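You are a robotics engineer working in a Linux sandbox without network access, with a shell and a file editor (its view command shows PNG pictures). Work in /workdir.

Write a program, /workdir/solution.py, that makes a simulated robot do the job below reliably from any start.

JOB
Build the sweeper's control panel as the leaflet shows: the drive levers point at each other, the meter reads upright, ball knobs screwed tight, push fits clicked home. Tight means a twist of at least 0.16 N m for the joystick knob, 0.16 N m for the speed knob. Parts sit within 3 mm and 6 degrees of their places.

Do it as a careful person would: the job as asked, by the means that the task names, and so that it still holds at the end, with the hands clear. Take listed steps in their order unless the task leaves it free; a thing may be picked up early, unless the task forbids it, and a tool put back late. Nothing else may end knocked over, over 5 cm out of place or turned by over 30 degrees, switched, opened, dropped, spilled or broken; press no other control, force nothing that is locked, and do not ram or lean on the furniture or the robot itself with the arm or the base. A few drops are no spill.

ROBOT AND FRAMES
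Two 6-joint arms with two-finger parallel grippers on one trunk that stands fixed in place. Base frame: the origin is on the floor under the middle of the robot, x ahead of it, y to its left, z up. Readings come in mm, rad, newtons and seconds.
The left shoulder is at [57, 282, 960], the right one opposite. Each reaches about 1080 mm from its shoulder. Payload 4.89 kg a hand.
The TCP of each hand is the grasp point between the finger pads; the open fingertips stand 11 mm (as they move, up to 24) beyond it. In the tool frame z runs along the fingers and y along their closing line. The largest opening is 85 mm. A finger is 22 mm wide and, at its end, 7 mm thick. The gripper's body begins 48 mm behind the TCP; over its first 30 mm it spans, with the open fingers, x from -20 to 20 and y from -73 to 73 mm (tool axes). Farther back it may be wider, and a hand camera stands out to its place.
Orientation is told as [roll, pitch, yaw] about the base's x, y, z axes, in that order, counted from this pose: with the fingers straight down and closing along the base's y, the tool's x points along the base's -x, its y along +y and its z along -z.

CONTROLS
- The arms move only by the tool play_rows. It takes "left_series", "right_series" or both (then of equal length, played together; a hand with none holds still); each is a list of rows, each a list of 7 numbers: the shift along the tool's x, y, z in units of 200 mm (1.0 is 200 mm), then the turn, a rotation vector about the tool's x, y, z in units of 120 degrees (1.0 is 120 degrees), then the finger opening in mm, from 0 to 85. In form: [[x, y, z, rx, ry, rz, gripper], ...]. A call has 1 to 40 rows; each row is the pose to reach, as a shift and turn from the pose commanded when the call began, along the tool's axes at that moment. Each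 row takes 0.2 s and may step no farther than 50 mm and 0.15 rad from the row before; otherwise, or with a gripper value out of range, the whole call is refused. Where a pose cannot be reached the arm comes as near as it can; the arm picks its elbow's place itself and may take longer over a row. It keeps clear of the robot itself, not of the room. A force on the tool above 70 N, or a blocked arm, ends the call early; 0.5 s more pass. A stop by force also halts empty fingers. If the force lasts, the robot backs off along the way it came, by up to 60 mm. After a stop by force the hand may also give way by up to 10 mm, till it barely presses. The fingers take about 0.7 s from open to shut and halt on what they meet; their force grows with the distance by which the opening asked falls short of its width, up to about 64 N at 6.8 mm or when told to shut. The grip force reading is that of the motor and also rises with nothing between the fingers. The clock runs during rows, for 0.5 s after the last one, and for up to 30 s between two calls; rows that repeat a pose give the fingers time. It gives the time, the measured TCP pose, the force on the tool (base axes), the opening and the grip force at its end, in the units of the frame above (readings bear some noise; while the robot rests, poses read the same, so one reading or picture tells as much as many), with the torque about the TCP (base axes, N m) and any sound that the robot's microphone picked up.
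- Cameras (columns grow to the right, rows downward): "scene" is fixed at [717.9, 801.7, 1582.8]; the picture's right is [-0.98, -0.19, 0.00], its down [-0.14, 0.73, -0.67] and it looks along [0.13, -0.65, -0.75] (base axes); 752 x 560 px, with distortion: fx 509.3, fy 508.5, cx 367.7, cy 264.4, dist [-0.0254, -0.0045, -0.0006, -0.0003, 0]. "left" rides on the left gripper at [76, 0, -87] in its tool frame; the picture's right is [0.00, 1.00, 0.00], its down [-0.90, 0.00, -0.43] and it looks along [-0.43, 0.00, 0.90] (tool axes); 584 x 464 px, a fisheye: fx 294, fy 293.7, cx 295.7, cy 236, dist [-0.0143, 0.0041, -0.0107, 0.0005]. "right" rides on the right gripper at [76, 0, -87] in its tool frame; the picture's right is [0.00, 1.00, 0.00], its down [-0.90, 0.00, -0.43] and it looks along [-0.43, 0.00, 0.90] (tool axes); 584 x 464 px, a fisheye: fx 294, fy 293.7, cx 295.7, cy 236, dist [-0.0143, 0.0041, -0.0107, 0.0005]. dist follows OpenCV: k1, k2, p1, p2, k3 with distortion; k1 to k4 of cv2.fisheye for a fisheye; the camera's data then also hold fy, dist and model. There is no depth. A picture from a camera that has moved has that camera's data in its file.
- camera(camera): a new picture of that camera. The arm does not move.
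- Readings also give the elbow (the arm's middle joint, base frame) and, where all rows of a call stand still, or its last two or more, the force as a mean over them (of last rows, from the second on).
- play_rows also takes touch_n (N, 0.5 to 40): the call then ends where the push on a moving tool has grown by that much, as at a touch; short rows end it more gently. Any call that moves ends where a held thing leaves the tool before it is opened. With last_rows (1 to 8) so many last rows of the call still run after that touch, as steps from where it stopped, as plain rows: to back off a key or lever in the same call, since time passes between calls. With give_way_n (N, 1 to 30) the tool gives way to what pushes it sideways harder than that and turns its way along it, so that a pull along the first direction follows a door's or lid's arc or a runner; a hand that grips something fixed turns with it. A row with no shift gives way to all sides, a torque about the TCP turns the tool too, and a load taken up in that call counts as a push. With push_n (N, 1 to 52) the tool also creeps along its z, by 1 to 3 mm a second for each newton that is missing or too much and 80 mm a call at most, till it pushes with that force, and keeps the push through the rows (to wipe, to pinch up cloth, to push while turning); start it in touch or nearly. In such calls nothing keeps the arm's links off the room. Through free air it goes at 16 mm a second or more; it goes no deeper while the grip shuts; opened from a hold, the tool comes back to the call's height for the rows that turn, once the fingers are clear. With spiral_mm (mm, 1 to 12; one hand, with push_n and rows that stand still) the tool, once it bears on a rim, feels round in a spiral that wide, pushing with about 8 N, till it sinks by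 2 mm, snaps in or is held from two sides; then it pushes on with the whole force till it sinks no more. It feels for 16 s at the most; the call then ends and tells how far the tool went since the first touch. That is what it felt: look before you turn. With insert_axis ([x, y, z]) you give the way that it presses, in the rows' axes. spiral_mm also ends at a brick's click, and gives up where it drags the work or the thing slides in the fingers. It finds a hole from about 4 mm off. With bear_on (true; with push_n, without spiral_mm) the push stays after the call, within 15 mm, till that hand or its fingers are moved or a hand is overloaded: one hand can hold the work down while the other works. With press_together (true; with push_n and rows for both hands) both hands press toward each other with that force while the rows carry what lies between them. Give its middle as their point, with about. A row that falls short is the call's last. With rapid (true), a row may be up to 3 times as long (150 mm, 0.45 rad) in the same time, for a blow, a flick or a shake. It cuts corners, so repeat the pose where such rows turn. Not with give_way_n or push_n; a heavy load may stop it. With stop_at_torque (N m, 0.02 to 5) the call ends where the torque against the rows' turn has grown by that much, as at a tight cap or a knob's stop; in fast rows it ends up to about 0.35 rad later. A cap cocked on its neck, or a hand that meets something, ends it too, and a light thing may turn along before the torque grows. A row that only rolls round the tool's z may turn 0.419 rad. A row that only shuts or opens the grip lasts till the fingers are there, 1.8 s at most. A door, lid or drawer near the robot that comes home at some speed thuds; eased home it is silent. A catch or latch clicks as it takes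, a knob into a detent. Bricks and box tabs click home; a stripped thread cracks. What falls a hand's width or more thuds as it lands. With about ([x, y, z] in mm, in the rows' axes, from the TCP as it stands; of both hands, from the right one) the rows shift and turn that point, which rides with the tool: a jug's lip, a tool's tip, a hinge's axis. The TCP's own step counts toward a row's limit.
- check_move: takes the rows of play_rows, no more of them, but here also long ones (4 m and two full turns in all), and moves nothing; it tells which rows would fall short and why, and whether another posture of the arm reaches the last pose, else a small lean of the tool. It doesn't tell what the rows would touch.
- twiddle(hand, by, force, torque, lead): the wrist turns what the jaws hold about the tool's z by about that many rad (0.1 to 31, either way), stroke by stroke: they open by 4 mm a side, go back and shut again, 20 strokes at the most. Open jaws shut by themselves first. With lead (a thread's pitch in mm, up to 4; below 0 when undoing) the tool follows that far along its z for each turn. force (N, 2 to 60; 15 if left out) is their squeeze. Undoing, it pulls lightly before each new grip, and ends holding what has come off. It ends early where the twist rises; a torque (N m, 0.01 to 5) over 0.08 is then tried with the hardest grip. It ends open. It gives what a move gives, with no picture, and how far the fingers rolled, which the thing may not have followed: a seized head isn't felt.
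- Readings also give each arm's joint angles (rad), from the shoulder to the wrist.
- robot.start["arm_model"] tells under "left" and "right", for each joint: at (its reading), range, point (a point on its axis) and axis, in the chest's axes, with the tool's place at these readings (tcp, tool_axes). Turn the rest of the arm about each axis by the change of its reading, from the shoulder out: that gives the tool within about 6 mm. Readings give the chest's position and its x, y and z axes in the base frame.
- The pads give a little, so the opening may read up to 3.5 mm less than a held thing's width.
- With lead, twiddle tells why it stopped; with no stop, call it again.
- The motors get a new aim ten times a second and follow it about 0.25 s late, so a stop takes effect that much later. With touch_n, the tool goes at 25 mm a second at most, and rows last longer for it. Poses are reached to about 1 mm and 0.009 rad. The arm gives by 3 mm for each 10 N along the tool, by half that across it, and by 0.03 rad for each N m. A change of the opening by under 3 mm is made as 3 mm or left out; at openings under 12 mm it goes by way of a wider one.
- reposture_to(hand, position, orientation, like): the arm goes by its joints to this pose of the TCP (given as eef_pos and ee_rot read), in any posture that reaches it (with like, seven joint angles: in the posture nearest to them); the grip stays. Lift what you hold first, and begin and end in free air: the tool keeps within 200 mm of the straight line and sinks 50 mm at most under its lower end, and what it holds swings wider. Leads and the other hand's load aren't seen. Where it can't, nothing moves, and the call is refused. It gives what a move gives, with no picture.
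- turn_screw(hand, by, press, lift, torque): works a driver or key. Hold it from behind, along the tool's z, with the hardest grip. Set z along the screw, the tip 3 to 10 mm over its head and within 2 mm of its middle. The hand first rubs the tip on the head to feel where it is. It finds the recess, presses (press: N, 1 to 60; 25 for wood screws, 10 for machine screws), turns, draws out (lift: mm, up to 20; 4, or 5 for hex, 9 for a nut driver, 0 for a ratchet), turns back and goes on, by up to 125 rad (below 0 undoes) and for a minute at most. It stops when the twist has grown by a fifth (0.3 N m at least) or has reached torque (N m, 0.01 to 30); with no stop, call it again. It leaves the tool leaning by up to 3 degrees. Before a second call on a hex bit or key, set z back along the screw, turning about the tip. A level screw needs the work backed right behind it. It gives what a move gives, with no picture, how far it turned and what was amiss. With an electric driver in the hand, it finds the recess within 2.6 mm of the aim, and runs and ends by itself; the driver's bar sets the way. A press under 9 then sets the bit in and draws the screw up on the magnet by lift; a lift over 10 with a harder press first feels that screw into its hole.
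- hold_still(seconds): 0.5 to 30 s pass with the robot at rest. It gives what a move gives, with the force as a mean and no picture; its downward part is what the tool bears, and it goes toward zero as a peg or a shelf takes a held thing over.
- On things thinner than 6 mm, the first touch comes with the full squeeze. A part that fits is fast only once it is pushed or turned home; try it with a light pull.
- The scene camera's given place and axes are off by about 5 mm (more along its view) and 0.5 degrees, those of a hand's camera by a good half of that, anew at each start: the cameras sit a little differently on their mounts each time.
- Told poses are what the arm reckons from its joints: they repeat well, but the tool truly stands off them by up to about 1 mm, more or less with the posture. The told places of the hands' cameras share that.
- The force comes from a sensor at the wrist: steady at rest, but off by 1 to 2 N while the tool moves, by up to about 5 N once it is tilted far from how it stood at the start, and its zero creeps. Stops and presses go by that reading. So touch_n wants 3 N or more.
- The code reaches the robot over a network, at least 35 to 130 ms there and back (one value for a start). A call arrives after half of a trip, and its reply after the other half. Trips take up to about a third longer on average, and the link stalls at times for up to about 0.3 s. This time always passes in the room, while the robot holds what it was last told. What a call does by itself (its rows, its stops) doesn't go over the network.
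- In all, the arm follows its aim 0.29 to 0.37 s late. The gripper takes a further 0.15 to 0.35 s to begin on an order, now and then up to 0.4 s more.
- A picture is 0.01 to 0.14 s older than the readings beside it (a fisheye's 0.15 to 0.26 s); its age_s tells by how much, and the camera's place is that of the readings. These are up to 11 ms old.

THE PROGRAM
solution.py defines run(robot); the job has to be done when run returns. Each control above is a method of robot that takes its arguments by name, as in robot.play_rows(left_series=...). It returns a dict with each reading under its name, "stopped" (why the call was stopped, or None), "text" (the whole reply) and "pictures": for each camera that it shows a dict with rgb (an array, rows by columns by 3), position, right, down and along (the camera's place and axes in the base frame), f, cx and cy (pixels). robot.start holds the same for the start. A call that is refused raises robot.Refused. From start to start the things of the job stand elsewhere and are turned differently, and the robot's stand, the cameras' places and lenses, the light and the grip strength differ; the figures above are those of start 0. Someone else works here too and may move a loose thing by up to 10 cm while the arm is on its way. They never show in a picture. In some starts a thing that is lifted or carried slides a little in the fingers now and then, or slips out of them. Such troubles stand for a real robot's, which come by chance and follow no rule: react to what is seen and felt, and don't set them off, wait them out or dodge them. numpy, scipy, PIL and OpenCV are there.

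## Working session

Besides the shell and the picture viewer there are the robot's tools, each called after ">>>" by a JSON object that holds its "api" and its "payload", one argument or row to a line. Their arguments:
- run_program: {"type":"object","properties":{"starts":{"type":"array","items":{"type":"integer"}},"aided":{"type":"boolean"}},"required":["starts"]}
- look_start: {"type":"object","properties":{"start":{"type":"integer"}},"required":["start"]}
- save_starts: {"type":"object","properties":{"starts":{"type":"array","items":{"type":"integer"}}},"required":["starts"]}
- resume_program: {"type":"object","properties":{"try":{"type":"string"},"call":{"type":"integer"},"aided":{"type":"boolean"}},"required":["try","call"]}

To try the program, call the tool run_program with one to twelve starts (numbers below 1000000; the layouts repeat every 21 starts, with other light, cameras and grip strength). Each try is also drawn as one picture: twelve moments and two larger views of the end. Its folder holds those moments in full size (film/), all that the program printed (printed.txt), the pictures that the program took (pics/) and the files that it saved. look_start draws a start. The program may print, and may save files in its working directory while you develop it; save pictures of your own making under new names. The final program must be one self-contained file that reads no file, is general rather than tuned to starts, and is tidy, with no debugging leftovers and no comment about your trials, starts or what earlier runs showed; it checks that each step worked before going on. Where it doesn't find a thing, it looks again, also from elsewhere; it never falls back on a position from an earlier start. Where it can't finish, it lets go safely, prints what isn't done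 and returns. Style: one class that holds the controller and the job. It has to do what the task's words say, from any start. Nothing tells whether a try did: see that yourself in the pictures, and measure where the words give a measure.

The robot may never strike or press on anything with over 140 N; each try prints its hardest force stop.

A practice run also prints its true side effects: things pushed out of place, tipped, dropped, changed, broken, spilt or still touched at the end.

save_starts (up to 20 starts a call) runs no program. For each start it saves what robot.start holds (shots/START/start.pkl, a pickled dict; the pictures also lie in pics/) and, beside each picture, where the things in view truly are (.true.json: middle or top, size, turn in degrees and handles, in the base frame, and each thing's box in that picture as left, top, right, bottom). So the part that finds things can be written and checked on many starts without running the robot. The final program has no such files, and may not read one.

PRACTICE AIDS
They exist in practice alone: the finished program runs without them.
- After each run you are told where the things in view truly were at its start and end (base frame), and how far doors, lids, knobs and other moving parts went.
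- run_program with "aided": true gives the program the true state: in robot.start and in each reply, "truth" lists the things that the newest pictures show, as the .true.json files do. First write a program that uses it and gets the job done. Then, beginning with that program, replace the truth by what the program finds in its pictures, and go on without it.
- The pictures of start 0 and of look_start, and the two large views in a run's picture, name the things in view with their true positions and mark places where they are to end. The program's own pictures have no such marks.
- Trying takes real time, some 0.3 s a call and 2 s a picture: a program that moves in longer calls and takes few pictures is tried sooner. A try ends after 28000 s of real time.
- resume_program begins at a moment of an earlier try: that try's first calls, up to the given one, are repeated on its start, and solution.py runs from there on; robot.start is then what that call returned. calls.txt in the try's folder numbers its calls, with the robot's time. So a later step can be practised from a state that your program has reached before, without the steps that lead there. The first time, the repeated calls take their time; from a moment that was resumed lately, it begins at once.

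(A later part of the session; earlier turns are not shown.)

```bash
cd /workdir; cat dev/src/40_pictures.py dev/src/45_finding.py
```

```text
# ---------------------------------------------------------------- pictures

def in_pixels(view, points):
    """Projects points of the base frame through the fisheye lens."""
    c = (np.asarray(points, float) - view.pose[:3, 3]) @ view.pose[:3, :3]
    radial = np.hypot(c[..., 0], c[..., 1]) + 1e-9
    angle = np.minimum(np.arctan2(radial, c[..., 2]), 1.35)
    a2, k = angle * angle, view.dist
    scale = angle * (1 + a2 * (k[0] + a2 * (k[1] + a2 * (k[2] + a2 * k[3])))) / radial
    return c[..., :2] * scale[..., None] * view.focal + view.centre


def sample(image, pixels):
    """The image's values at these pixels, in their arrangement."""
    flat = np.asarray(pixels, np.float32).reshape(-1, 2)
    grid = np.resize(flat, (len(flat) // 512 + 1, 512, 2))
    values = cv2.remap(image, grid, None, cv2.INTER_LINEAR).reshape(-1, *image.shape[2:])
    return values[:len(flat)].reshape(*np.shape(pixels)[:-1], *image.shape[2:])


def draw_hull(mask, view, points):
    """Marks where a convex body lies in a picture."""
    corners = points[cv2.convexHull(in_pixels(view, points).astype(np.float32), returnPoints=False).ravel()]
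    between = corners[:, None] + (np.roll(corners, -1, 0) - corners)[:, None] * np.linspace(0, 0.8, 5)[:, None]
    cv2.fillPoly(mask, [np.round(in_pixels(view, between).reshape(-1, 2) * 8).astype(np.int32)], 1, shift=3)


def hidden_by(view, things, counts=lambda colour, points: True):
    """The picture's blind places: its rim, the gripper and what counts of these (shape, pose) pairs."""
    mask = np.zeros(view.blind.shape, np.uint8)
    for body, T in things:
        for piece in body.solids:
            points = carry(T, piece.points)
            if unit(points.mean(0) - view.pose[:3, 3]) @ view.pose[:3, 2] > 0.3 and counts(piece.colour, points):
                draw_hull(mask, view, points)
    return np.maximum(view.blind, cv2.dilate(mask, np.ones((5, 5), np.uint8)))


def shown(blind, pixels):
    return sample(1.0 - blind.astype(np.float32), pixels) > 0.99


def tints(rgb):
    """Log brightness, red over green and green over blue of white-balanced colours."""
    total = rgb.sum(-1)
    return np.stack([np.log(total / 3 + 0.03), (rgb[..., 0] - rgb[..., 1]) / (total + 0.2),
                     (rgb[..., 1] - rgb[..., 2]) / (total + 0.2)], -1)


def make_view(picture, tool, opening, mount, white):
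    """A picture with its camera's corrected pose, its blind places and its balanced colours."""
    told = frame(picture["position"], np.column_stack([picture["right"], picture["down"], picture["along"]]))
    view = Record(told=told, pose=told @ mount_error(mount), tool=tool, dist=picture["dist"], raw=picture["rgb"],
                  focal=np.array([picture["f"], picture["fy"]]), centre=np.array([picture["cx"], picture["cy"]]))
    rows, columns = np.indices(view.raw.shape[:2])
    blind = (np.hypot(columns - view.centre[0], rows - view.centre[1]) > 0.985 * view.focal[0]).astype(np.uint8)
    blind[:3], blind[-3:], blind[:, :3], blind[:, -3:] = 1, 1, 1, 1
    for hull in gripper_hulls(opening):
        draw_hull(blind, view, carry(tool, hull))
    view.blind = cv2.dilate(blind, np.ones((7, 7), np.uint8))
    balance(view, white)
    return view


def mount_error(mount):
    return frame(mount[:3], turn(mount[3:] / 200))


def balance(view, white):
    view.rgb = (view.raw / white).astype(np.float32)
    view.tint = tints(cv2.GaussianBlur(view.rgb, (0, 0), 0.9))
    view.likeness = {}


def unlikeness(tint, colour):
    """How far tints lie outside a colour's range, in units of its slack."""
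    low, high, slack = COLOURS[colour]
    return np.linalg.norm((tint - np.clip(tint, low, high)) / slack, axis=-1)


def likeness(view, colour):
    if colour not in view.likeness:
        view.likeness[colour] = (1 / (1 + unlikeness(view.tint, colour) ** 2)).astype(np.float32)
    return view.likeness[colour]


def outline(view, body, T, blind, spacing=3.0):
    """Points on the edges of a shape that the camera sees between two colours, in the shape's frame."""
    eye = carry(inverse(T), view.pose[:3, 3])
    facing = body.planes[:, :3] @ eye + body.planes[:, 3] > 0
    edges = np.flatnonzero(facing[body.sides[:, 0]] != facing[body.sides[:, 1]])
    start, run = body.ends[edges, 0], body.ends[edges, 1] - body.ends[edges, 0]
    pixel = np.linalg.norm(start + run / 2 - eye, axis=1) / view.focal[0]
    sight = unit(start + run / 2 - eye)
    length = np.cumsum(np.linalg.norm(np.cross(run, sight), axis=1) / pixel)
    marks = np.arange(spacing / 2, length[-1] if len(edges) else 0, spacing)
    index = np.searchsorted(length, marks)
    before = np.r_[0, length][index]
    points = start[index] + run[index] * ((marks - before) / (length[index] - before))[:, None]
    keep = shown(blind, in_pixels(view, carry(T, points))) & (points[:, 2] > body.floor) if len(points) else []
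    points, index = points[keep], index[keep]
    sides = body.sides[edges[index]]
    out = unit(np.cross(run[index], points - eye))
    out *= np.sign((out * (body.planes[sides[:, 0], :3] + body.planes[sides[:, 1], :3])).sum(1))[:, None]
    nudge, depth = out * pixel[index, None], np.linalg.norm(points - eye, axis=1)
    colour = body.colours[body.owner[edges[index]]]
    inner, inner_depth = first_hit(body, eye, unit(points - 0.8 * nudge - eye))
    outer, outer_depth = first_hit(body, eye, unit(points + 1.5 * nudge - eye))
    keep = ((body.colours[inner] == colour) & (body.colours[outer] != colour) & (outer_depth > depth - 3)
            & ~np.isin(colour, UNSEEN))
    return Record(points=points[keep], along=unit(run[index][keep]), out=out[keep], colour=colour[keep])


def edge_normals(view, edge, T):
    at = in_pixels(view, carry(T, edge.points))
    along = unit(in_pixels(view, carry(T, edge.points + 0.3 * edge.along)) - at)
    normal = along[:, ::-1] * [1, -1]
    normal *= np.sign((normal * (in_pixels(view, carry(T, edge.points + 0.3 * edge.out)) - at)).sum(1))[:, None]
    return at, along, normal


def find_edges(view, edge, T, reach):
    """Looks across each outline point for the edge where its colour ends; gives pixels, normals and which were found."""
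    at, along, normal = edge_normals(view, edge, T)
    steps = np.arange(-reach - 2.5, reach + 2.6, 0.5)
    across = at[:, None] + steps[:, None] * normal[:, None]
    profile = sum(sample(view.rgb, across + k * along[:, None]) for k in (-1.2, 0, 1.2)) / 3
    smooth = gaussian_filter1d(profile, 1.5, axis=1)
    strength = np.linalg.norm(gaussian_filter1d(profile, 1.5, axis=1, order=1), axis=2)
    tint, away = tints(smooth), np.zeros(strength.shape)
    for colour in set(edge.colour):
        away[edge.colour == colour] = unlikeness(tint[edge.colour == colour], colour)
    inside, outside = away[:, :-8], away[:, 8:]
    before, here, after = strength[:, 3:-5], strength[:, 4:-4], strength[:, 5:-3]
    steps = steps[4:-4]
    merit = (np.minimum(here / smooth.mean(2)[:, 4:-4].clip(0.15), 0.25) * np.clip(outside - inside + 0.15, 0, 1)
             / (1 + 0.25 * inside ** 2) / (1 + (steps / (reach + 1)) ** 2) * (here >= before) * (here > after))
    pick = np.arange(len(at)), merit.argmax(1)
    curve = np.minimum(before[pick] - 2 * here[pick] + after[pick], -1e-9)
    offset = steps[pick[1]] + np.clip(0.25 * (before[pick] - after[pick]) / curve, -0.5, 0.5)
    return at + offset[:, None] * normal, normal, merit[pick] > 0.006


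def nudged(T, change, pivot):
    """A pose after a shift (mm) and a turn (degrees) about a pivot, both along the base's axes."""
    R = turn(np.radians(change[3:]))
    return frame(pivot + change[:3] + R @ (T[:3, 3] - pivot), R @ T[:3, :3])


def fit_edges(views, body, place, count, reaches, blinds, spacing):
    """Finds the values for which a shape's outline lies on the pictures' edges.

    place(values) gives the shape's pose and sets the views' poses; each value's standard deviation is 1. The
    result tells the pose, how many outline points are in view and what share of them lie on an edge.
    """
    values = np.zeros(count)
    result = Record(pose=place(values), values=values, seen=0, support=0.0, spread=np.eye(count))
    for reach in reaches:
        edges = [outline(view, body, result.pose, blind, spacing) for view, blind in zip(views, blinds)]
        found = [(view, edge.points, *find_edges(view, edge, result.pose, reach))
                 for view, edge in zip(views, edges) if len(edge.points)]
        if not found:
            break

        def misfit(trial):
            T = place(trial)
            return np.concatenate([((in_pixels(view, carry(T, points[ok])) - target[ok]) * normal[ok]).sum(1)
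                                   for view, points, target, normal, ok in found])

        error = misfit(values)
        slope = np.column_stack([(misfit(values + d) - error) * 100 for d in np.eye(count) / 100])
        for width in (reach, reach / 2, reach / 3, 0.7):
            weight = 0.4 / (1 + (error / width) ** 2) ** 2
            spread = np.linalg.inv(slope.T @ (slope * weight[:, None]) + np.eye(count))
            values = values - spread @ (slope.T @ (weight * error) + values)
            error = misfit(values)
        seen = sum(len(edge.points) for edge in edges)
        result = Record(pose=place(values), values=values, seen=seen, spread=spread,
                        support=np.exp(-0.5 * (error / 0.9) ** 2).sum() / seen)
    return result


def fit_pose(views, body, T, freedom, reaches=(6, 3, 2), blinds=None, pivot=None, spacing=3.0):
    """Moves a shape from T onto its edges; the columns of freedom are the likely changes (see nudged)."""
    pivot = carry(T, body.middle) if pivot is None else pivot
    return fit_edges(views, body, lambda values: nudged(T, freedom @ values, pivot), freedom.shape[1], reaches,
                     blinds or [view.blind for view in views], spacing)


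def fit_mount(views, T):
    """Finds the panel's pose, and with it how the camera truly sits on the hand."""
    def place(values):
        for view in views:
            view.pose = view.told @ mount_error(2 * values[3:])
        return nudged(T, freedoms(10, 10, yaw=3) @ values[:3], T[:3, 3])

    blinds = [hidden_by(view, [(PANEL_STEMS, T)]) for view in views]
    fit = fit_edges(views, PANEL_TOP, place, 9, (10, 6, 3, 2), blinds, 5.0)
    return fit, 2 * fit.values[3:]


def freedoms(x=0, y=0, z=0, tip=0, yaw=0):
    spread = np.diag([x, y, z, tip, tip, yaw]).astype(float)
    return spread[:, spread.any(0)]




def flat_grid(z, low, high, step):
    """Points of a level plane between two corners; rows run along y."""
    x, y = np.meshgrid(np.arange(low[0], high[0], step), np.arange(low[1], high[1], step), indexing="ij")
    return np.stack([x, y, np.full(x.shape, z)], -1)


def spot_panel(view):
    """The panel's rough pose, from the pattern of its dark holes."""
    step = 2.5
    grid = flat_grid(PANEL_Z, (450, -500), (1200, 500), step)
    pixels = in_pixels(view, grid)
    seen, light = shown(view.blind, pixels).astype(np.float32), sample(view.tint[..., 0], pixels)
    wide, narrow = (cv2.GaussianBlur(light * seen, (0, 0), size / step)
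                    / (cv2.GaussianBlur(seen, (0, 0), size / step) + 1e-3) for size in (18, 5))
    spots, best = np.clip(wide - narrow, -0.3, 0.3) * seen, (-np.inf, None)
    for yaw in np.radians(np.arange(-135, -45, 1.0)):
        holes = carry(upright(0, 0, 0, yaw), [(x, y, 0) for x, y, _ in HOLES])[:, :2] / step
        score = sum(np.roll(spots, -np.round(hole).astype(int), (0, 1)) for hole in holes)
        if score.max() > best[0]:
            best = score.max(), upright(*grid.reshape(-1, 3)[score.argmax()], yaw)
    return best[1]


def panel_colour(view, T):
    """The colour that the grey panel has in a picture."""
    pixels = in_pixels(view, carry(T, flat_grid(0, (-270, -110), (270, 110), 8).reshape(-1, 3)))
    return np.median(sample(view.raw, pixels)[shown(view.blind, pixels)], axis=0)


def templates(body, yaw, step):
    """For each colour of a shape as seen from above a kernel that rewards it inside and blames it round about."""
    reach = step * np.ceil(np.hypot(*np.abs(body.points[:, :2]).max(0)) / step + 5)
    grid = flat_grid(0, (-reach, -reach), (reach + 1, reach + 1), step)
    local, eye = carry(upright(0, 0, 0, -yaw), grid), UP * 1e4
    near = ((local[..., :2] >= body.low[:2]) & (local[..., :2] <= body.high[:2])).all(-1)
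    hit = np.full(near.shape, -1)
    hit[near] = first_hit(body, eye, unit(local[near] - eye))[0]
    kernels = {}
    for colour in set(body.colours[hit[hit >= 0]]) - set(UNSEEN):
        inside = (body.colours[hit] == colour).astype(np.uint8)
        if inside.sum() * step ** 2 > 60:
            around = cv2.dilate(inside, np.ones((9, 9), np.uint8)) - cv2.dilate(inside, np.ones((3, 3), np.uint8))
            kernels[colour] = (inside / inside.sum() - 0.7 * around / around.sum()).astype(np.float32)
    return kernels


def candidates(views, body, foot, level, yaws, low, high, count):
    """The likeliest poses of an upright shape between two corners; level is the height of its outline."""
    step = 2.0
    grid = flat_grid(foot + level, low, high, step)
    pixels = [in_pixels(view, grid) for view in views]
    seen = [shown(view.blind, where) for view, where in zip(views, pixels)]
    maps = {colour: sum(sample(likeness(view, colour), where) * ok for view, where, ok in zip(views, pixels, seen))
            / (sum(seen) + 0.05).astype(np.float32) for colour in set(body.colours[:-1]) - set(UNSEEN)}
    scores = np.array([np.mean([cv2.filter2D(maps[colour], -1, kernel, borderType=cv2.BORDER_CONSTANT)
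                                for colour, kernel in templates(body, yaw, step).items()], axis=0) for yaw in yaws])
    best, found = scores.max(0), []
    while len(found) < count and best.max() > 0.12:
        i, j = np.unravel_index(best.argmax(), best.shape)
        found.append(upright(*grid[i, j, :2], foot, yaws[scores[:, i, j].argmax()]))
        local = carry(inverse(found[-1]), grid)[..., :2]
        best[(np.abs(local) < np.minimum((body.high - body.low)[:2] / 2 + 6, 30)).all(-1)] = 0
    return found


def agreement(views, body, T, blinds=None):
    """How well a shape's colours match those of the pictures, from 0 to 1."""
    totals = {}
    for view, blind in zip(views, blinds or [view.blind for view in views]):
        eye = carry(inverse(T), view.pose[:3, 3])
        rays = unit(body.samples - eye)
        hit, depth = first_hit(body, eye, rays)
        pixels = in_pixels(view, carry(T, body.samples))
        ok = shown(blind, pixels) & (body.samples[:, 2] > body.floor)
        for colour in set(body.colours[hit[ok & (hit >= 0)]]) - set(UNSEEN):
            totals.setdefault(colour, []).extend(sample(likeness(view, colour), pixels[ok & (body.colours[hit] == colour)]))
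    means = [np.mean(values) for values in totals.values() if len(values) > 5]
    return float(np.mean(means)) if means else 0.0


def top_of(view, T, height, radius):
    """Points of a disc on a part's top, in its frame, and the pixels that show them."""
    points = flat_grid(height, (-radius, -radius), (radius, radius), 0.4).reshape(-1, 3)
    points = points[np.linalg.norm(points[:, :2], axis=1) < radius]
    pixels = in_pixels(view, carry(T, points))
    seen = shown(view.blind, pixels)
    return points[seen, :2], pixels[seen]


def turned_to_slot(view, T):
    """The key switch's pose with x along its dark slot."""
    points, pixels = top_of(view, T, 31, 8)
    if len(points) < 1000:
        return T
    light = sample(view.rgb, pixels).mean(1)
    dark = np.clip(0.7 * np.median(light) - light, 1e-9, None)
    (a, b), (_, c) = np.cov(points.T, aweights=dark)
    return T @ upright(0, 0, 0, np.arctan2(2 * b, a - c) / 2)


def turned_to_mark(view, T):
    """The meter's pose with y toward its red mark."""
    points, pixels = top_of(view, T, 33.3, 27)
    red = points[sample(view.tint[..., 1], pixels) > 0.13] if len(points) else []
    if len(red) < 20:
        return T
    x, y = np.median(red, axis=0)
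    return T @ upright(0, 0, 0, np.arctan2(-x, y))
```

```bash
cd /workdir; cat dev/src/50_motion.py dev/src/55_planning.py
```

```text
class Trouble(Exception):
    """A step did not go as planned."""


class PanelBuilder:
    """The controller and the job."""

    def __init__(self, robot):
        self.robot = robot
        self.state = dict(robot.start)
        self.sounds = ""
        self.arms = {hand: self.read_arm(hand) for hand in HANDS}
        self.opening = {hand: 85.0 for hand in HANDS}
        self.mount = {hand: np.zeros(6) for hand in HANDS}
        self.white = {hand: np.full(3, 128.0) for hand in HANDS}
        self.panel = {hand: None for hand in HANDS}
        self.parts = []
        self.fixtures = {}
        self.held = {hand: None for hand in HANDS}

    # ------------------------------------------------------------ arm model

    def read_arm(self, hand):
        model = self.state["arm_model"][hand]
        chest = frame(self.state["chest position"], np.array(self.state["chest axes"]).T)
        point, tcp = carry(chest, model["point"]), carry(chest, model["tcp"])
        axis = np.array(model["axis"]) @ chest[:3, :3].T
        along = chest[:3, :3] @ np.array(model["tool_axes"][2])
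        hand_length = (tcp - point[5]) @ along
        wrist = tcp - hand_length * along
        links = [np.linalg.norm(np.cross(b - a, axis[1])) for a, b in ((point[1], point[3]), (point[3], point[4]))]
        return Record(base=point[0], offset=(wrist - point[0]) @ axis[1], span=sum(links), hand=hand_length,
                      knuckle=np.linalg.norm(wrist - point[5]), twist=model["range"][6][1])

    def posture(self, hand, p, along):
        """Where the wrist lies for a TCP and a direction of the fingers, and how much reach is left."""
        arm = self.arms[hand]
        wrist = p - arm.hand * along
        d = wrist - arm.base
        bearing = np.arctan2(d[1], d[0]) - np.arcsin(np.clip(arm.offset / np.hypot(d[0], d[1]), -1, 1))
        ahead = np.array([np.cos(bearing), np.sin(bearing), 0.0])
        across = np.array([-ahead[1], ahead[0], 0.0])
        out = unit(np.cross(along, across))
        knuckle = wrist - arm.knuckle * out
        spare = arm.span - np.hypot((knuckle - arm.base) @ ahead, knuckle[2] - arm.base[2])
        return Record(wrist=wrist, knuckle=knuckle, ahead=ahead, across=across, out=out,
                      side=np.cross(out, along), spare=spare)

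    def twist_and_spare(self, hand, T):
        """The last joint's angle at a pose, and the reach that is left there."""
        at = self.posture(hand, T[:3, 3], T[:3, 2])
        return np.arctan2(-T[:3, 0] @ at.side, -T[:3, 0] @ at.out), at.spare

    def reaches(self, hand, T, spare=3.0):
        twist, left = self.twist_and_spare(hand, T)
        return left >= spare and abs(twist) < self.arms[hand].twist - 0.06

    def pose_of(self, hand, p, along, twist):
        """The tool pose with this last joint's angle, drawn in as far as the arm's reach asks for."""
        along = unit(along)
        at = self.posture(hand, p, along)
        for _ in range(3):
            if at.spare < 1.9:
                p = p + (at.spare - 2) * at.ahead
                at = self.posture(hand, p, along)
        x = -np.cos(twist) * at.out - np.sin(twist) * at.side
        return frame(p, np.column_stack([x, np.cross(along, x), along]))

    def within_reach(self, hand, T):
        return self.pose_of(hand, T[:3, 3], T[:3, 2], self.twist_and_spare(hand, T)[0])

    # ------------------------------------------------------------ motion

    def tool(self, hand):
        R = Rotation.from_euler("xyz", self.state[hand + "_ee_rot"]).as_matrix() @ FINGERS_DOWN
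        return frame(self.state[hand + "_eef_pos"], R)

    def width(self, hand):
        return self.state[hand + "_gripper_width"]

    def force(self, hand):
        return np.array(self.state[hand + "_ft_force"])

    def call(self, control, **arguments):
        reply = getattr(self.robot, control)(**arguments)
        self.state.update(reply)
        self.sounds += " ".join(line for line in reply["text"].splitlines() if line.startswith("heard")) + " "
        return reply

    def play(self, hand, poses, opening=None, **options):
        """Plays one row for each pose; returns why the call was stopped, or None."""
        if opening is not None:
            self.opening[hand] = float(np.clip(opening, 0, 85))
        back = inverse(self.tool(hand))
        steps = [back @ T for T in poses]
        rows = [[*map(float, S[:3, 3] / 200), *map(float, rotvec_of(S) / np.radians(120)), self.opening[hand]]
                for S in steps]
        stopped = self.call("play_rows", **{hand + "_series": rows}, **options)["stopped"]
        part = self.held[hand]
        if part is not None and not self.gripping(hand):
            part.pose, part.state, self.held[hand] = self.pose_now(part), "dropped", None
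            raise Trouble("it slipped out of the fingers")
        return stopped

    def gripping(self, hand):
        return self.state[hand + "_grip_force"] > 4 and self.width(hand) > 3

    @staticmethod
    def line(A, B, step=40.0):
        """Poses from A (left out) to B, a row apart."""
        distance, angle = gap(A, B)
        count = max(1, int(np.ceil(max(distance / step, angle / 7.5))))
        spin = rotvec_of(inverse(A) @ B)
        return [frame(A[:3, 3] + (B[:3, 3] - A[:3, 3]) * s, A[:3, :3] @ turn(spin * s))
                for s in np.arange(1, count + 1) / count]

    def sweep(self, hand, A, B, step=40.0):
        """Like line, but the last joint turns within its range."""
        twists = [self.twist_and_spare(hand, T)[0] for T in (A, B)]
        count = len(self.line(A, B, step))
        while True:
            path = [self.pose_of(hand, A[:3, 3] * (1 - s) + B[:3, 3] * s, A[:3, 2] * (1 - s) + B[:3, 2] * s,
                                 twists[0] * (1 - s) + twists[1] * s)
                    for s in np.linspace(0, 1, count + 1)]
            worst = max(gap(a, b)[1] for a, b in zip(path, path[1:]))
            if worst <= 7.5:
                return path
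            count = int(np.ceil(count * worst / 7.4))

    def follow(self, hand, path, opening=None, rest=1):
        """Moves through free air along the poses, and makes sure that the last one is reached."""
        rows, last = [], self.tool(hand)
        for T in path:
            rows += self.line(last, T, 45.0 if self.held[hand] is None else 25.0)
            last = T
        while rows:
            here, count = self.tool(hand), 1
            while count < min(len(rows), 36) and gap(here, rows[count])[1] < 165:
                count += 1
            chunk, rows = rows[:count], rows[count:]
            stopped = self.play(hand, self.line(here, chunk[0], 48.0) + chunk[1:] + chunk[-1:] * (0 if rows else rest),
                                opening)
            distance, angle = gap(self.tool(hand), chunk[-1])
            if stopped or distance > 15 or angle > 5:
                raise Trouble(f"the {hand} arm did not get through: {stopped or 'it fell short'}")

    def settle(self, hand, T, within=0.7):
        """Takes out what is left of a move's error."""
        for _ in range(2):
            distance, angle = gap(self.tool(hand), T)
            if distance < within and angle < 0.35:
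                return
            self.follow(hand, [T])

    def grip(self, hand, opening, rows=3):
        return self.play(hand, [self.tool(hand)] * rows, opening)

    def slide(self, hand, T, touch=8.0):
        """Moves straight to a pose and stops at a touch; tells whether it got there."""
        path = self.line(self.tool(hand), T, 5.0)
        for first in range(0, len(path), 38):
            chunk = path[first:first + 38]
            if self.play(hand, chunk + chunk[-1:], touch_n=touch):
                return False
        return True

    def push(self, hand, force):
        """Leans on what the hand touches with a downward force, by way of the arm's give, and comes back."""
        T = self.tool(hand)
        down = self.line(T, shifted(T, -0.15 * force * (UP + T[2, 2] * T[:3, 2])), 2.0)
        self.play(hand, down + down[-1:] * 3 + down[::-3][1:] + [T, T])

    # ------------------------------------------------------------ planning

    def obstacles(self, hand, but=None):
        """Everything that stands on the bench, as (shape, pose) pairs."""
        panel = self.panel[hand]
        return [*([] if panel is None else [(PANEL_BOX, panel), (PANEL_STEMS, panel)]), *self.fixtures.values(),
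                *((part.kind.body, part.pose) for part in self.parts if part is not but and part.state != "held")]

    def hand_spheres(self, hand, T, opening):
        """Spheres that fill the gripper and the wrist."""
        at = self.posture(hand, T[:3, 3], T[:3, 2])
        return np.vstack([placed(T, np.vstack(gripper_spheres(round(opening)))),
                          chain(at.wrist + 45 * T[:3, 2], at.wrist, 48), chain(at.wrist, at.knuckle, 52),
                          chain(at.knuckle, at.knuckle - self.arms[hand].offset * at.across, 52)])

    def room_at(self, hand, T, opening, things):
        """The room round the hand at a pose, and round what it holds."""
        spheres, part = self.hand_spheres(hand, T, opening), self.held[hand]
        if part is not None:
            skin = carry(T @ part.in_hand, part.kind.body.skin)
            spheres = np.vstack([spheres, np.column_stack([skin, np.ones(len(skin))])])
        return clearance(spheres, things)

    def route(self, hand, A, B, opening):
        """The lowest free way between two poses."""
        things = self.obstacles(hand)
        ends = [self.room_at(hand, T, opening, things) for T in (A, B)]
        best = -np.inf, None
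        for rise in (-np.inf, 0, 20, 40, 60, 90, 120, 160, 200):
            height = max(A[2, 3], B[2, 3]) + rise
            corners = [A, *(self.within_reach(hand, shifted(T, UP * max(height - T[2, 3], 0))) for T in (A, B)), B]
            legs = [(P, Q) for P, Q in zip(corners, corners[1:]) if max(gap(P, Q)) > 0.5]
            margin = 0.0
            for T in (T for P, Q in legs for T in self.sweep(hand, P, Q, 12.0)):
                wanted = min(18, *(room - 1 + 0.25 * gap(T, end)[0] * (room > 0) for room, end in zip(ends, (A, B))))
                margin = min(margin, self.room_at(hand, T, opening, things) - wanted)
                if margin < best[0]:
                    break
            if margin > best[0]:
                best = margin, [T for P, Q in legs for T in self.sweep(hand, P, Q)[1:]]
            if margin >= 0:
                break
        if best[0] < -8:
            raise Trouble(f"there is no free way for the {hand} hand")
        return best[1] + [B]

    def travel(self, hand, T, opening=None):
        """Moves to a pose by a free way."""
        widest = max(self.width(hand), self.opening[hand] if opening is None else opening)
        self.follow(hand, self.route(hand, self.tool(hand), T, widest), opening)

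    @staticmethod
    def standoff(kind, hold):
        """How far from a hold the hand must draw back for the fingertips to be clear of the part."""
        skin = carry(inverse(hold.pose), kind.body.skin)
        beside = (np.abs(skin[:, 0]) < 22) & (np.abs(skin[:, 1]) < hold.width / 2 + 20)
        return fingertip(hold.width) - skin[beside, 2].min() + 14

    def room_to_grip(self, hand, part, hold, pose, slack):
        """The least room round the fingers on their way to a part at a pose, when they are open by slack."""
        T, things = pose @ hold.pose, self.obstacles(hand, part)
        opening, distance = min(hold.width + slack, 85), self.standoff(part.kind, hold)
        room = clearance(self.hand_spheres(hand, T, hold.width), things)
        for share in (0, 0.35, 0.7, 1):
            if room > 0:
                room = min(room, clearance(self.hand_spheres(hand, backed(T, share * distance), opening), things))
        return room

    @staticmethod
    def suits(kind, hold):
        """Whether only the pads touch the part in this hold, and the open fingers get to it."""
        itself = [(kind.body, frame(UP * 1000))]
        T, opening = shifted(hold.pose, UP * 1000), round(min(hold.width + PICK_SLACK, 85))
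        body, pads = gripper_spheres(round(hold.width))
        wide = np.vstack(gripper_spheres(opening))
        return (clearance(placed(T, body), itself) > 1 and clearance(placed(T, pads), itself) > -1.5
                and all(clearance(placed(backed(T, d), wide), itself) > 3 for d in (0, 12, 24, 36, 48)))

    def choose_hold(self, part, step, hands):
        """The hand, the hold and the part's final pose that suit best both where it is and where it goes."""
        kind, known, options = part.kind, {}, []

        def once(test, hand, T, *more):
            key = test, hand, (np.round(T, 1) + 0.0).tobytes()
            if key not in known:
                known[key] = test(hand, T, *more)
            return known[key]

        def twist_if_reached(hand, T, rise):
            if all(self.reaches(hand, shifted(T, UP * z)) for z in (0, rise)):
                return np.degrees(self.twist_and_spare(hand, T)[0])

        def room(hand, T, hold, slack):
            return self.room_to_grip(hand, part, hold, T @ inverse(hold.pose), slack)

        for hand, hold in product(hands, kind.holds):
            there = once(twist_if_reached, hand, part.pose @ hold.pose, kind.hidden + 5)
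            for spin in np.arange(0, 360, 360 / (kind.fold or 24)) if there is not None else ():
                goal = self.goal_of(hand, step) @ upright(0, 0, 0, np.radians(spin))
                here = once(twist_if_reached, hand, goal @ hold.pose, step.depth + 12)
                if here is not None:
                    flipped = kind.fold == 2 and goal[:3, 0] @ part.pose[:3, 0] < 0
                    cost = hold.cost + (abs(there) + abs(here) + abs(there - here)) / 30 + 10 * flipped
                    options.append((cost + 15 * hands.index(hand), hand, hold, goal))
        options.sort(key=lambda option: option[0])
        best = np.inf, None
        for cost, hand, hold, goal in options:
            if cost >= best[0]:
                break
            least = once(room, hand, part.pose @ hold.pose, hold, PICK_SLACK)
            if least > 2 and self.suits(kind, hold):
                least = min(least, 2 * once(room, hand, goal @ hold.pose, hold, DROP_SLACK))
                cost += 4 * max(7 - least, 0)
                if least > 2 and cost < best[0]:
                    best = cost, Record(hand=hand, hold=hold, goal=goal, cost=cost, room=least)
        return best[1]

    def goal_of(self, hand, step):
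        return self.panel[hand] @ step.place
```

```bash
cd /workdir; cat dev/src/60_seeing.py dev/src/70_job.py
```

```text
    # ------------------------------------------------------------ seeing

    def look(self, hand):
        picture = self.robot.camera(camera=hand)["pictures"][hand]
        return make_view(picture, self.tool(hand), self.width(hand), self.mount[hand], self.white[hand])

    def look_from(self, hand, x, y, z, yaw=0.0, pitch=0.0):
        """Takes a picture with open fingers; y and yaw are counted toward the hand's own side."""
        self.travel(hand, self.within_reach(hand, tool_at((x, y * SIDE[hand], z), yaw * SIDE[hand], pitch)), 85)
        return self.look(hand)

    def find_panel(self, hand):
        """Finds the panel and, by turning over it, how the hand's camera sits."""
        for x, y, z in (830, 150, 950), (760, 60, 1020), (860, 250, 1020):
            views = [self.look_from(hand, x, y, z)]
            rough = spot_panel(views[0])
            self.white[hand] = panel_colour(views[0], rough)
            balance(views[0], self.white[hand])
            if fit_mount(views, rough)[0].support > 0.6:
                self.panel[hand] = rough
                break
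        else:
            raise Trouble("the panel is not to be seen")
        x, y = carry(rough, (-SIDE[hand] * 80, -10, 0))[:2] * (1, SIDE[hand])
        views += [self.look_from(hand, x - 20, y + 70, 950, -100), self.look_from(hand, x - 20, y + 70, 950, 90),
                  self.look_from(hand, x, y, 865)]
        fit, self.mount[hand] = fit_mount(views, rough)
        self.panel[hand] = fit.pose
        return views

    def blinds(self, hand, views, part, T):
        """For each view what hides a part at a pose, or could be taken for it."""
        body, masks = part.kind.body, []
        things = [(PANEL_STEMS, self.panel[hand])] + [
            (other.kind.body, self.pose_now(other)) for other in self.parts if other is not part]
        for view in views:
            eye = view.pose[:3, 3]
            distance = np.linalg.norm(carry(T, body.middle) - eye)
            masks.append(hidden_by(view, things, lambda colour, points: colour in body.colours
                                   or np.linalg.norm(points.mean(0) - eye) < distance))
        return masks

    def pose_now(self, part):
        return self.tool(part.hand) @ part.in_hand if part.state == "held" else part.pose

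    @staticmethod
    def sightings(views, kind, low, high, count=4):
        """Where parts of a kind stand on the bench between two corners, each with its merit."""
        body, found = sunk(kind.body, kind.hidden), []
        yaws = np.radians(np.arange(-180, 0, 15)) if kind.fold and kind.name != "lock" else [-np.pi / 2]
        for rough in candidates(views, body, BENCH_Z + kind.foot, kind.level, yaws, low, high, count):
            fit = fit_pose(views, body, rough, freedoms(4, 4, tip=3 * (kind.foot > 0), yaw=6 * (len(yaws) > 1)))
            merit = fit.support * min(1, fit.seen / 25) * min(1, 0.45 + agreement(views, body, fit.pose))
            found.append(Record(kind=kind, pose=fit.pose, merit=merit))
        return found

    def find_rack(self, hand, views):
        """Finds the rack on a hand's side by what stands in it."""
        rack = RACKS[hand]
        low, high = np.sort([(700, SIDE[hand] * -60), (1350, SIDE[hand] * 800)], axis=0)
        whole = sunk(group([(SHAPES[name], T) for name, T in rack.members]), 42)
        pair = group([(SHAPES[name], T) for name, T in rack.members[:2]])
        fits = [fit_pose(views, whole, rough, freedoms(6, 6, yaw=3), (12, 6, 3, 2), spacing=6.0) for rough in
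                candidates(views, pair, BENCH_Z, rack.level, np.radians(np.arange(-135, -44, 3)), low, high, 4)]
        best = max(fits, key=lambda fit: fit.support * fit.seen, default=None)
        if best is None or best.support < 0.45:
            return False
        self.fixtures[hand] = rack.body, best.pose
        self.parts += [Record(kind=KINDS[name], pose=best.pose @ T, state="racked") for name, T in rack.members]
        return True

    def missing(self):
        """The kinds of loose parts that have not been found, once for each part."""
        names = [step.kind.name for step in LEAFLET]
        for part in self.parts:
            names.remove(part.kind.name)
        return [KINDS[name] for name in names if name not in ("lever", "rest", "bar")]

    def find_loose(self, views):
        """Enters the missing parts that these pictures show; views has a list of them for each hand."""
        kinds, found = {kind.name: kind for kind in self.missing()}.values(), []
        for hand, some in views.items():
            things = [(PANEL_BOX, self.panel[hand])] + [(part.kind.body, self.pose_now(part)) for part in self.parts]
            masked = [Record(**{**vars(view), "blind": hidden_by(view, things)}) for view in some]
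            low, high = np.sort([(580, SIDE[hand] * -100), (1150, SIDE[hand] * 720)], axis=0)
            found += [sighting for kind in kinds for sighting in self.sightings(masked, kind, low, high)]
        for sighting in sorted(found, key=lambda sighting: -sighting.merit):
            taken = any(gap(sighting.pose, part.pose)[0] < 22 for part in self.parts)
            if sighting.merit > 0.45 and not taken and any(kind is sighting.kind for kind in self.missing()):
                self.parts.append(Record(kind=sighting.kind, pose=sighting.pose, state="loose"))
                if sighting.kind.name == "key":
                    self.fixtures["key"] = KEY_BLOCK, upright(*sighting.pose[:2, 3], BENCH_Z, yaw_of(sighting.pose))

    def survey(self):
        """Finds the panel, the racks and the loose parts."""
        views = {}
        for hand in HANDS:
            self.take_turn(hand)
            views[hand] = self.find_panel(hand)[:1]
            for spots in RACK_LOOKS[hand]:
                views[hand] += [self.look_from(hand, *spot) for spot in spots]
                if self.find_rack(hand, views[hand]):
                    break
            views[hand] = views[hand][1:] + [self.look_from(hand, *spot) for spot in BENCH_LOOKS[hand]]
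        self.find_loose(views)

    def measure(self, hand, part, views):
        """Fits a part that stands free to the pictures."""
        kind = part.kind
        body, blinds = sunk(kind.body, kind.hidden), self.blinds(hand, views, part, part.pose)
        freedom = freedoms(3, 3, tip=2 * (kind.foot > 0), yaw=4 * (kind.fold > 0))
        pivot = carry(part.pose, (0, 0, kind.hidden))
        fit = fit_pose(views, body, part.pose, freedom, (10, 5, 3, 2), blinds, pivot)
        if kind.name == "meter":
            fit = fit_pose(views, body, turned_to_mark(views[-1], fit.pose), freedom, (5, 3, 2), blinds, pivot)
        if kind.name == "lock":
            fit.pose = turned_to_slot(views[-1], fit.pose)
        fit.agreement = agreement(views, body, fit.pose, blinds)
        return fit

    def measure_in_hand(self, hand, view):
        """Fits the held part to a picture; it may have slid along the fingers or turned between them."""
        part, R = self.held[hand], view.tool[:3, :3]
        T, body, fits = view.tool @ part.in_hand, part.kind.body, []
        spin = T[:3, 0 if part.kind.name in ("rest", "bar") else 2] * 2 * (part.kind.fold > 0)
        pivot = carry(T, part.hold.point)
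        for shifts, turns, reach in ((1.5, 0.5, 0.7), (0.5, 1.5, 0.5), 10), ((4, 0.5, 4), (0.5, 8, 0.5), 20):
            freedom = np.block([[R * shifts, np.zeros((3, 4))], [np.zeros((3, 3)), R * turns, spin[:, None]]])
            fits.append(fit_pose([view], body, T, freedom, (reach, reach // 2, 3, 2), pivot=pivot))
        self.both = fits
        fit = fits[int(fits[1].support > fits[0].support + 0.12)]
        if part.kind.name == "lock":
            fit.pose = turned_to_slot(view, fit.pose)
        return fit

    def measure_panel(self, hand, view, near):
        """Fits the panel to a picture; the result is at its best near the given point."""
        things = [(PANEL_STEMS, self.panel[hand])] + [(part.kind.body, self.pose_now(part)) for part in self.parts]
        return fit_pose([view], PANEL_TOP, self.panel[hand], freedoms(1.5, 1.5, yaw=0.3), (5, 3, 2),
                        [hidden_by(view, things)], near, 4.0)

    # ------------------------------------------------------------ handling

    def park(self, hand):
        self.travel(hand, tool_at((540, 520 * SIDE[hand], 1050)), 85)

    def take_turn(self, hand):
        """Gets the other hand out of the way."""
        for other in HANDS:
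            if other != hand and gap(self.tool(other), tool_at((540, 520 * SIDE[other], 1050)))[0] > 20:
                self.park(other)

    @staticmethod
    def hands_for(part):
        return list(HANDS if part.pose[1, 3] > 0 else HANDS[::-1])

    def pick_up(self, part, step):
        """Takes a part by a hold that suits its place; returns the plan."""
        for _ in range(3):
            plan = self.choose_hold(part, step, self.hands_for(part))
            if plan is None:
                raise Trouble("no hold suits it")
            hand, hold = plan.hand, plan.hold
            standoff = self.standoff(part.kind, hold)
            self.take_turn(hand)
            self.travel(hand, backed(part.pose @ hold.pose, standoff), hold.width + PICK_SLACK)
            fit = self.measure(hand, part, [self.look(hand)])
            if fit.support < 0.4:
                part.state = "dropped"
                raise Trouble("it is not where it was")
            distance, angle = gap(fit.pose, part.pose)
            part.pose = fit.pose
            if distance < 6 and angle < 10 and self.reaches(hand, part.pose @ hold.pose, 0):
                break
        self.settle(hand, backed(part.pose @ hold.pose, standoff), 1.5)
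        if not self.slide(hand, part.pose @ hold.pose):
            raise Trouble("the fingers met something on their way to it")
        self.settle(hand, part.pose @ hold.pose, 0.8)
        self.grip(hand, hold.width - (6 if part.kind.soft else 9))
        if not self.gripping(hand) or not -6 < self.width(hand) - hold.width < 3.5:
            raise Trouble(f"the fingers closed to {self.width(hand):.0f} mm on it")
        part.home, part.hand, part.hold, self.held[hand] = (part.state, part.pose), hand, hold, part
        part.state, part.in_hand = "held", inverse(self.tool(hand)) @ part.pose
        part.in_hand[1, 3] -= carry(part.in_hand, hold.point)[1]
        self.slide(hand, shifted(self.tool(hand), UP * (part.kind.hidden + 10)), 20.0)
        return plan

    def let_go(self, hand, state):
        part = self.held[hand]
        part.pose, part.state, self.held[hand] = self.pose_now(part), state, None
        self.grip(hand, part.hold.width + DROP_SLACK)
        self.withdraw(hand, self.standoff(part.kind, part.hold))

    def withdraw(self, hand, distance):
        self.slide(hand, self.within_reach(hand, backed(self.tool(hand), distance)), 12.0)

    def lower(self, hand, distance, touch):
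        self.slide(hand, shifted(self.tool(hand), -UP * distance), touch)

    def put_back(self, hand):
        """Sets the held part down where it was taken from."""
        part = self.held[hand]
        state, pose = part.home
        rise = part.kind.hidden + 10
        self.travel(hand, shifted(pose, UP * rise) @ inverse(part.in_hand))
        self.lower(hand, rise + 4, 6.0)
        self.let_go(hand, state)

    # ------------------------------------------------------------ fitting

    def aim(self, hand, goal, step):
        """Brings the held part over its place and looks at both; returns the place as seen from there."""
        part = self.held[hand]
        self.travel(hand, shifted(goal, UP * (step.depth + 12)) @ inverse(part.in_hand))
        view = self.look(hand)
        fit = self.measure_in_hand(hand, view)
        if fit.support > 0.4:
            part.in_hand = inverse(view.tool) @ fit.pose
        fit = self.measure_panel(hand, view, goal[:3, 3])
        return fit.pose @ inverse(self.panel[hand]) @ goal if fit.support > 0.4 else goal

    def insert(self, hand, goal, step):
        """Lowers the held part into its place, feeling for it where it bears on a rim; tells whether it went in."""
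        part = self.held[hand]

        def short():
            return self.pose_now(part)[2, 3] - goal[2, 3] - step.rest

        enough = min((step.depth - step.rest) / 2, 6)
        T = goal @ inverse(part.in_hand)
        self.follow(hand, [shifted(T, UP * (step.depth + 6))])
        self.slide(hand, shifted(T, -UP * 6), 5.0)
        spirals = 0
        while short() > enough:
            before = short()
            self.lower(hand, before + 6, 9.0)
            if short() > max(before - 1.5, enough):
                if spirals == 2:
                    return False
                spirals += 1
                self.play(hand, [self.tool(hand)] * 3, push_n=10, spiral_mm=2 + 2 * spirals,
                          insert_axis=[float(x) for x in -self.tool(hand)[2, :3]])
        self.lower(hand, max(short(), 0) + 6, 8.0)
        return True

    def clicks(self, hand, forces):
        """Pushes harder and harder till a click is heard."""
        for force in forces:
            if "snap" not in self.sounds:
                self.push(hand, force)
        return "snap" in self.sounds

    def press_on(self, part):
        """Presses a part home with the fingertips."""
        for hand, press in product(self.hands_for(part), sorted(part.kind.presses, key=lambda press: press.cost)):
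            T = part.pose @ press.pose
            if (all(self.reaches(hand, shifted(T, UP * z)) for z in (-16, 20))
                    and abs(self.twist_and_spare(hand, T)[0]) < 1.7
                    and clearance(self.hand_spheres(hand, T, press.width), self.obstacles(hand, part)) > 3):
                self.take_turn(hand)
                self.travel(hand, shifted(T, UP * 20))
                self.grip(hand, press.width)
                self.slide(hand, shifted(T, -UP * 6), 4.0)
                clicked = self.clicks(hand, (40, 56))
                self.slide(hand, shifted(T, UP * 25), 12.0)
                return clicked
        return False

    def screw_tight(self, hand):
        """Turns a knob down its thread till the twist has risen; tells whether it has."""
        for _ in range(6):
            stopped = self.call("twiddle", hand=hand, by=31, force=25, torque=KNOB_TWIST, lead=1.25)["stopped"]
            if stopped:
                return "torque asked for" in stopped
        return False

    def inspect(self, hand, part, goal):
        """Fits a part that should sit at its place to a new picture."""
        view, body = self.look(hand), sunk(part.kind.body, PANEL_Z - goal[2, 3])
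        return fit_pose([view], body, goal, freedoms(1, 1, 4, 1, 2 * (part.kind.fold > 0)), (10, 5, 3, 2),
                        self.blinds(hand, [view], part, goal))

    def fit_part(self, step):
        """Does one step of the leaflet."""
        part = self.part_for(step)
        plan = self.pick_up(part, step)
        hand, goal = plan.hand, plan.goal
        self.sounds = ""
        for _ in range(3):
            goal = self.aim(hand, goal, step)
            if self.insert(hand, goal, step):
                break
            self.slide(hand, shifted(goal, UP * (step.depth + 12)) @ inverse(part.in_hand), 20.0)
        else:
            raise Trouble("it does not go in")
        fast = step.fastening == "plain" or (self.screw_tight(hand) if step.fastening == "screw"
                                             else self.clicks(hand, (33, 50)))
        self.let_go(hand, "fitted")
        part.pose = goal
        fit = self.inspect(hand, part, goal)
        if not fast and step.fastening == "click":
            fast = "snap" in self.sounds or self.press_on(part)
        return fast

    def part_for(self, step):
        """The nearest part that is still to be had for a step; one that is missing is looked for."""
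        for part in self.parts:
            if part.state == "dropped":
                self.parts = [other for other in self.parts if other is not part]
                self.seek(part)
        free = [part for part in self.parts if part.kind is step.kind and part.state in ("loose", "racked")]
        if not free:
            raise Trouble("it is not to be found")
        return min(free, key=lambda part: part.pose[0, 3])

    def seek(self, part):
        hand = self.hands_for(part)[0]
        x, y = part.pose[0, 3], part.pose[1, 3] * SIDE[hand]
        self.take_turn(hand)
        views = [self.look_from(hand, x + 30, y, 920), self.look_from(hand, x + 30, y + 40, 920, 90),
                 self.look_from(hand, x + 30, y - 40, 920, -90)]
        self.find_loose({hand: views})

    def clear_up(self):
        """After a trouble, sets down what is held and draws the hands back."""
        for hand in HANDS:
            if self.held[hand] is not None:
                self.put_back(hand)
            elif self.tool(hand)[2, 3] < 1000:
                self.grip(hand, self.width(hand) + DROP_SLACK)
                self.withdraw(hand, 30)
```

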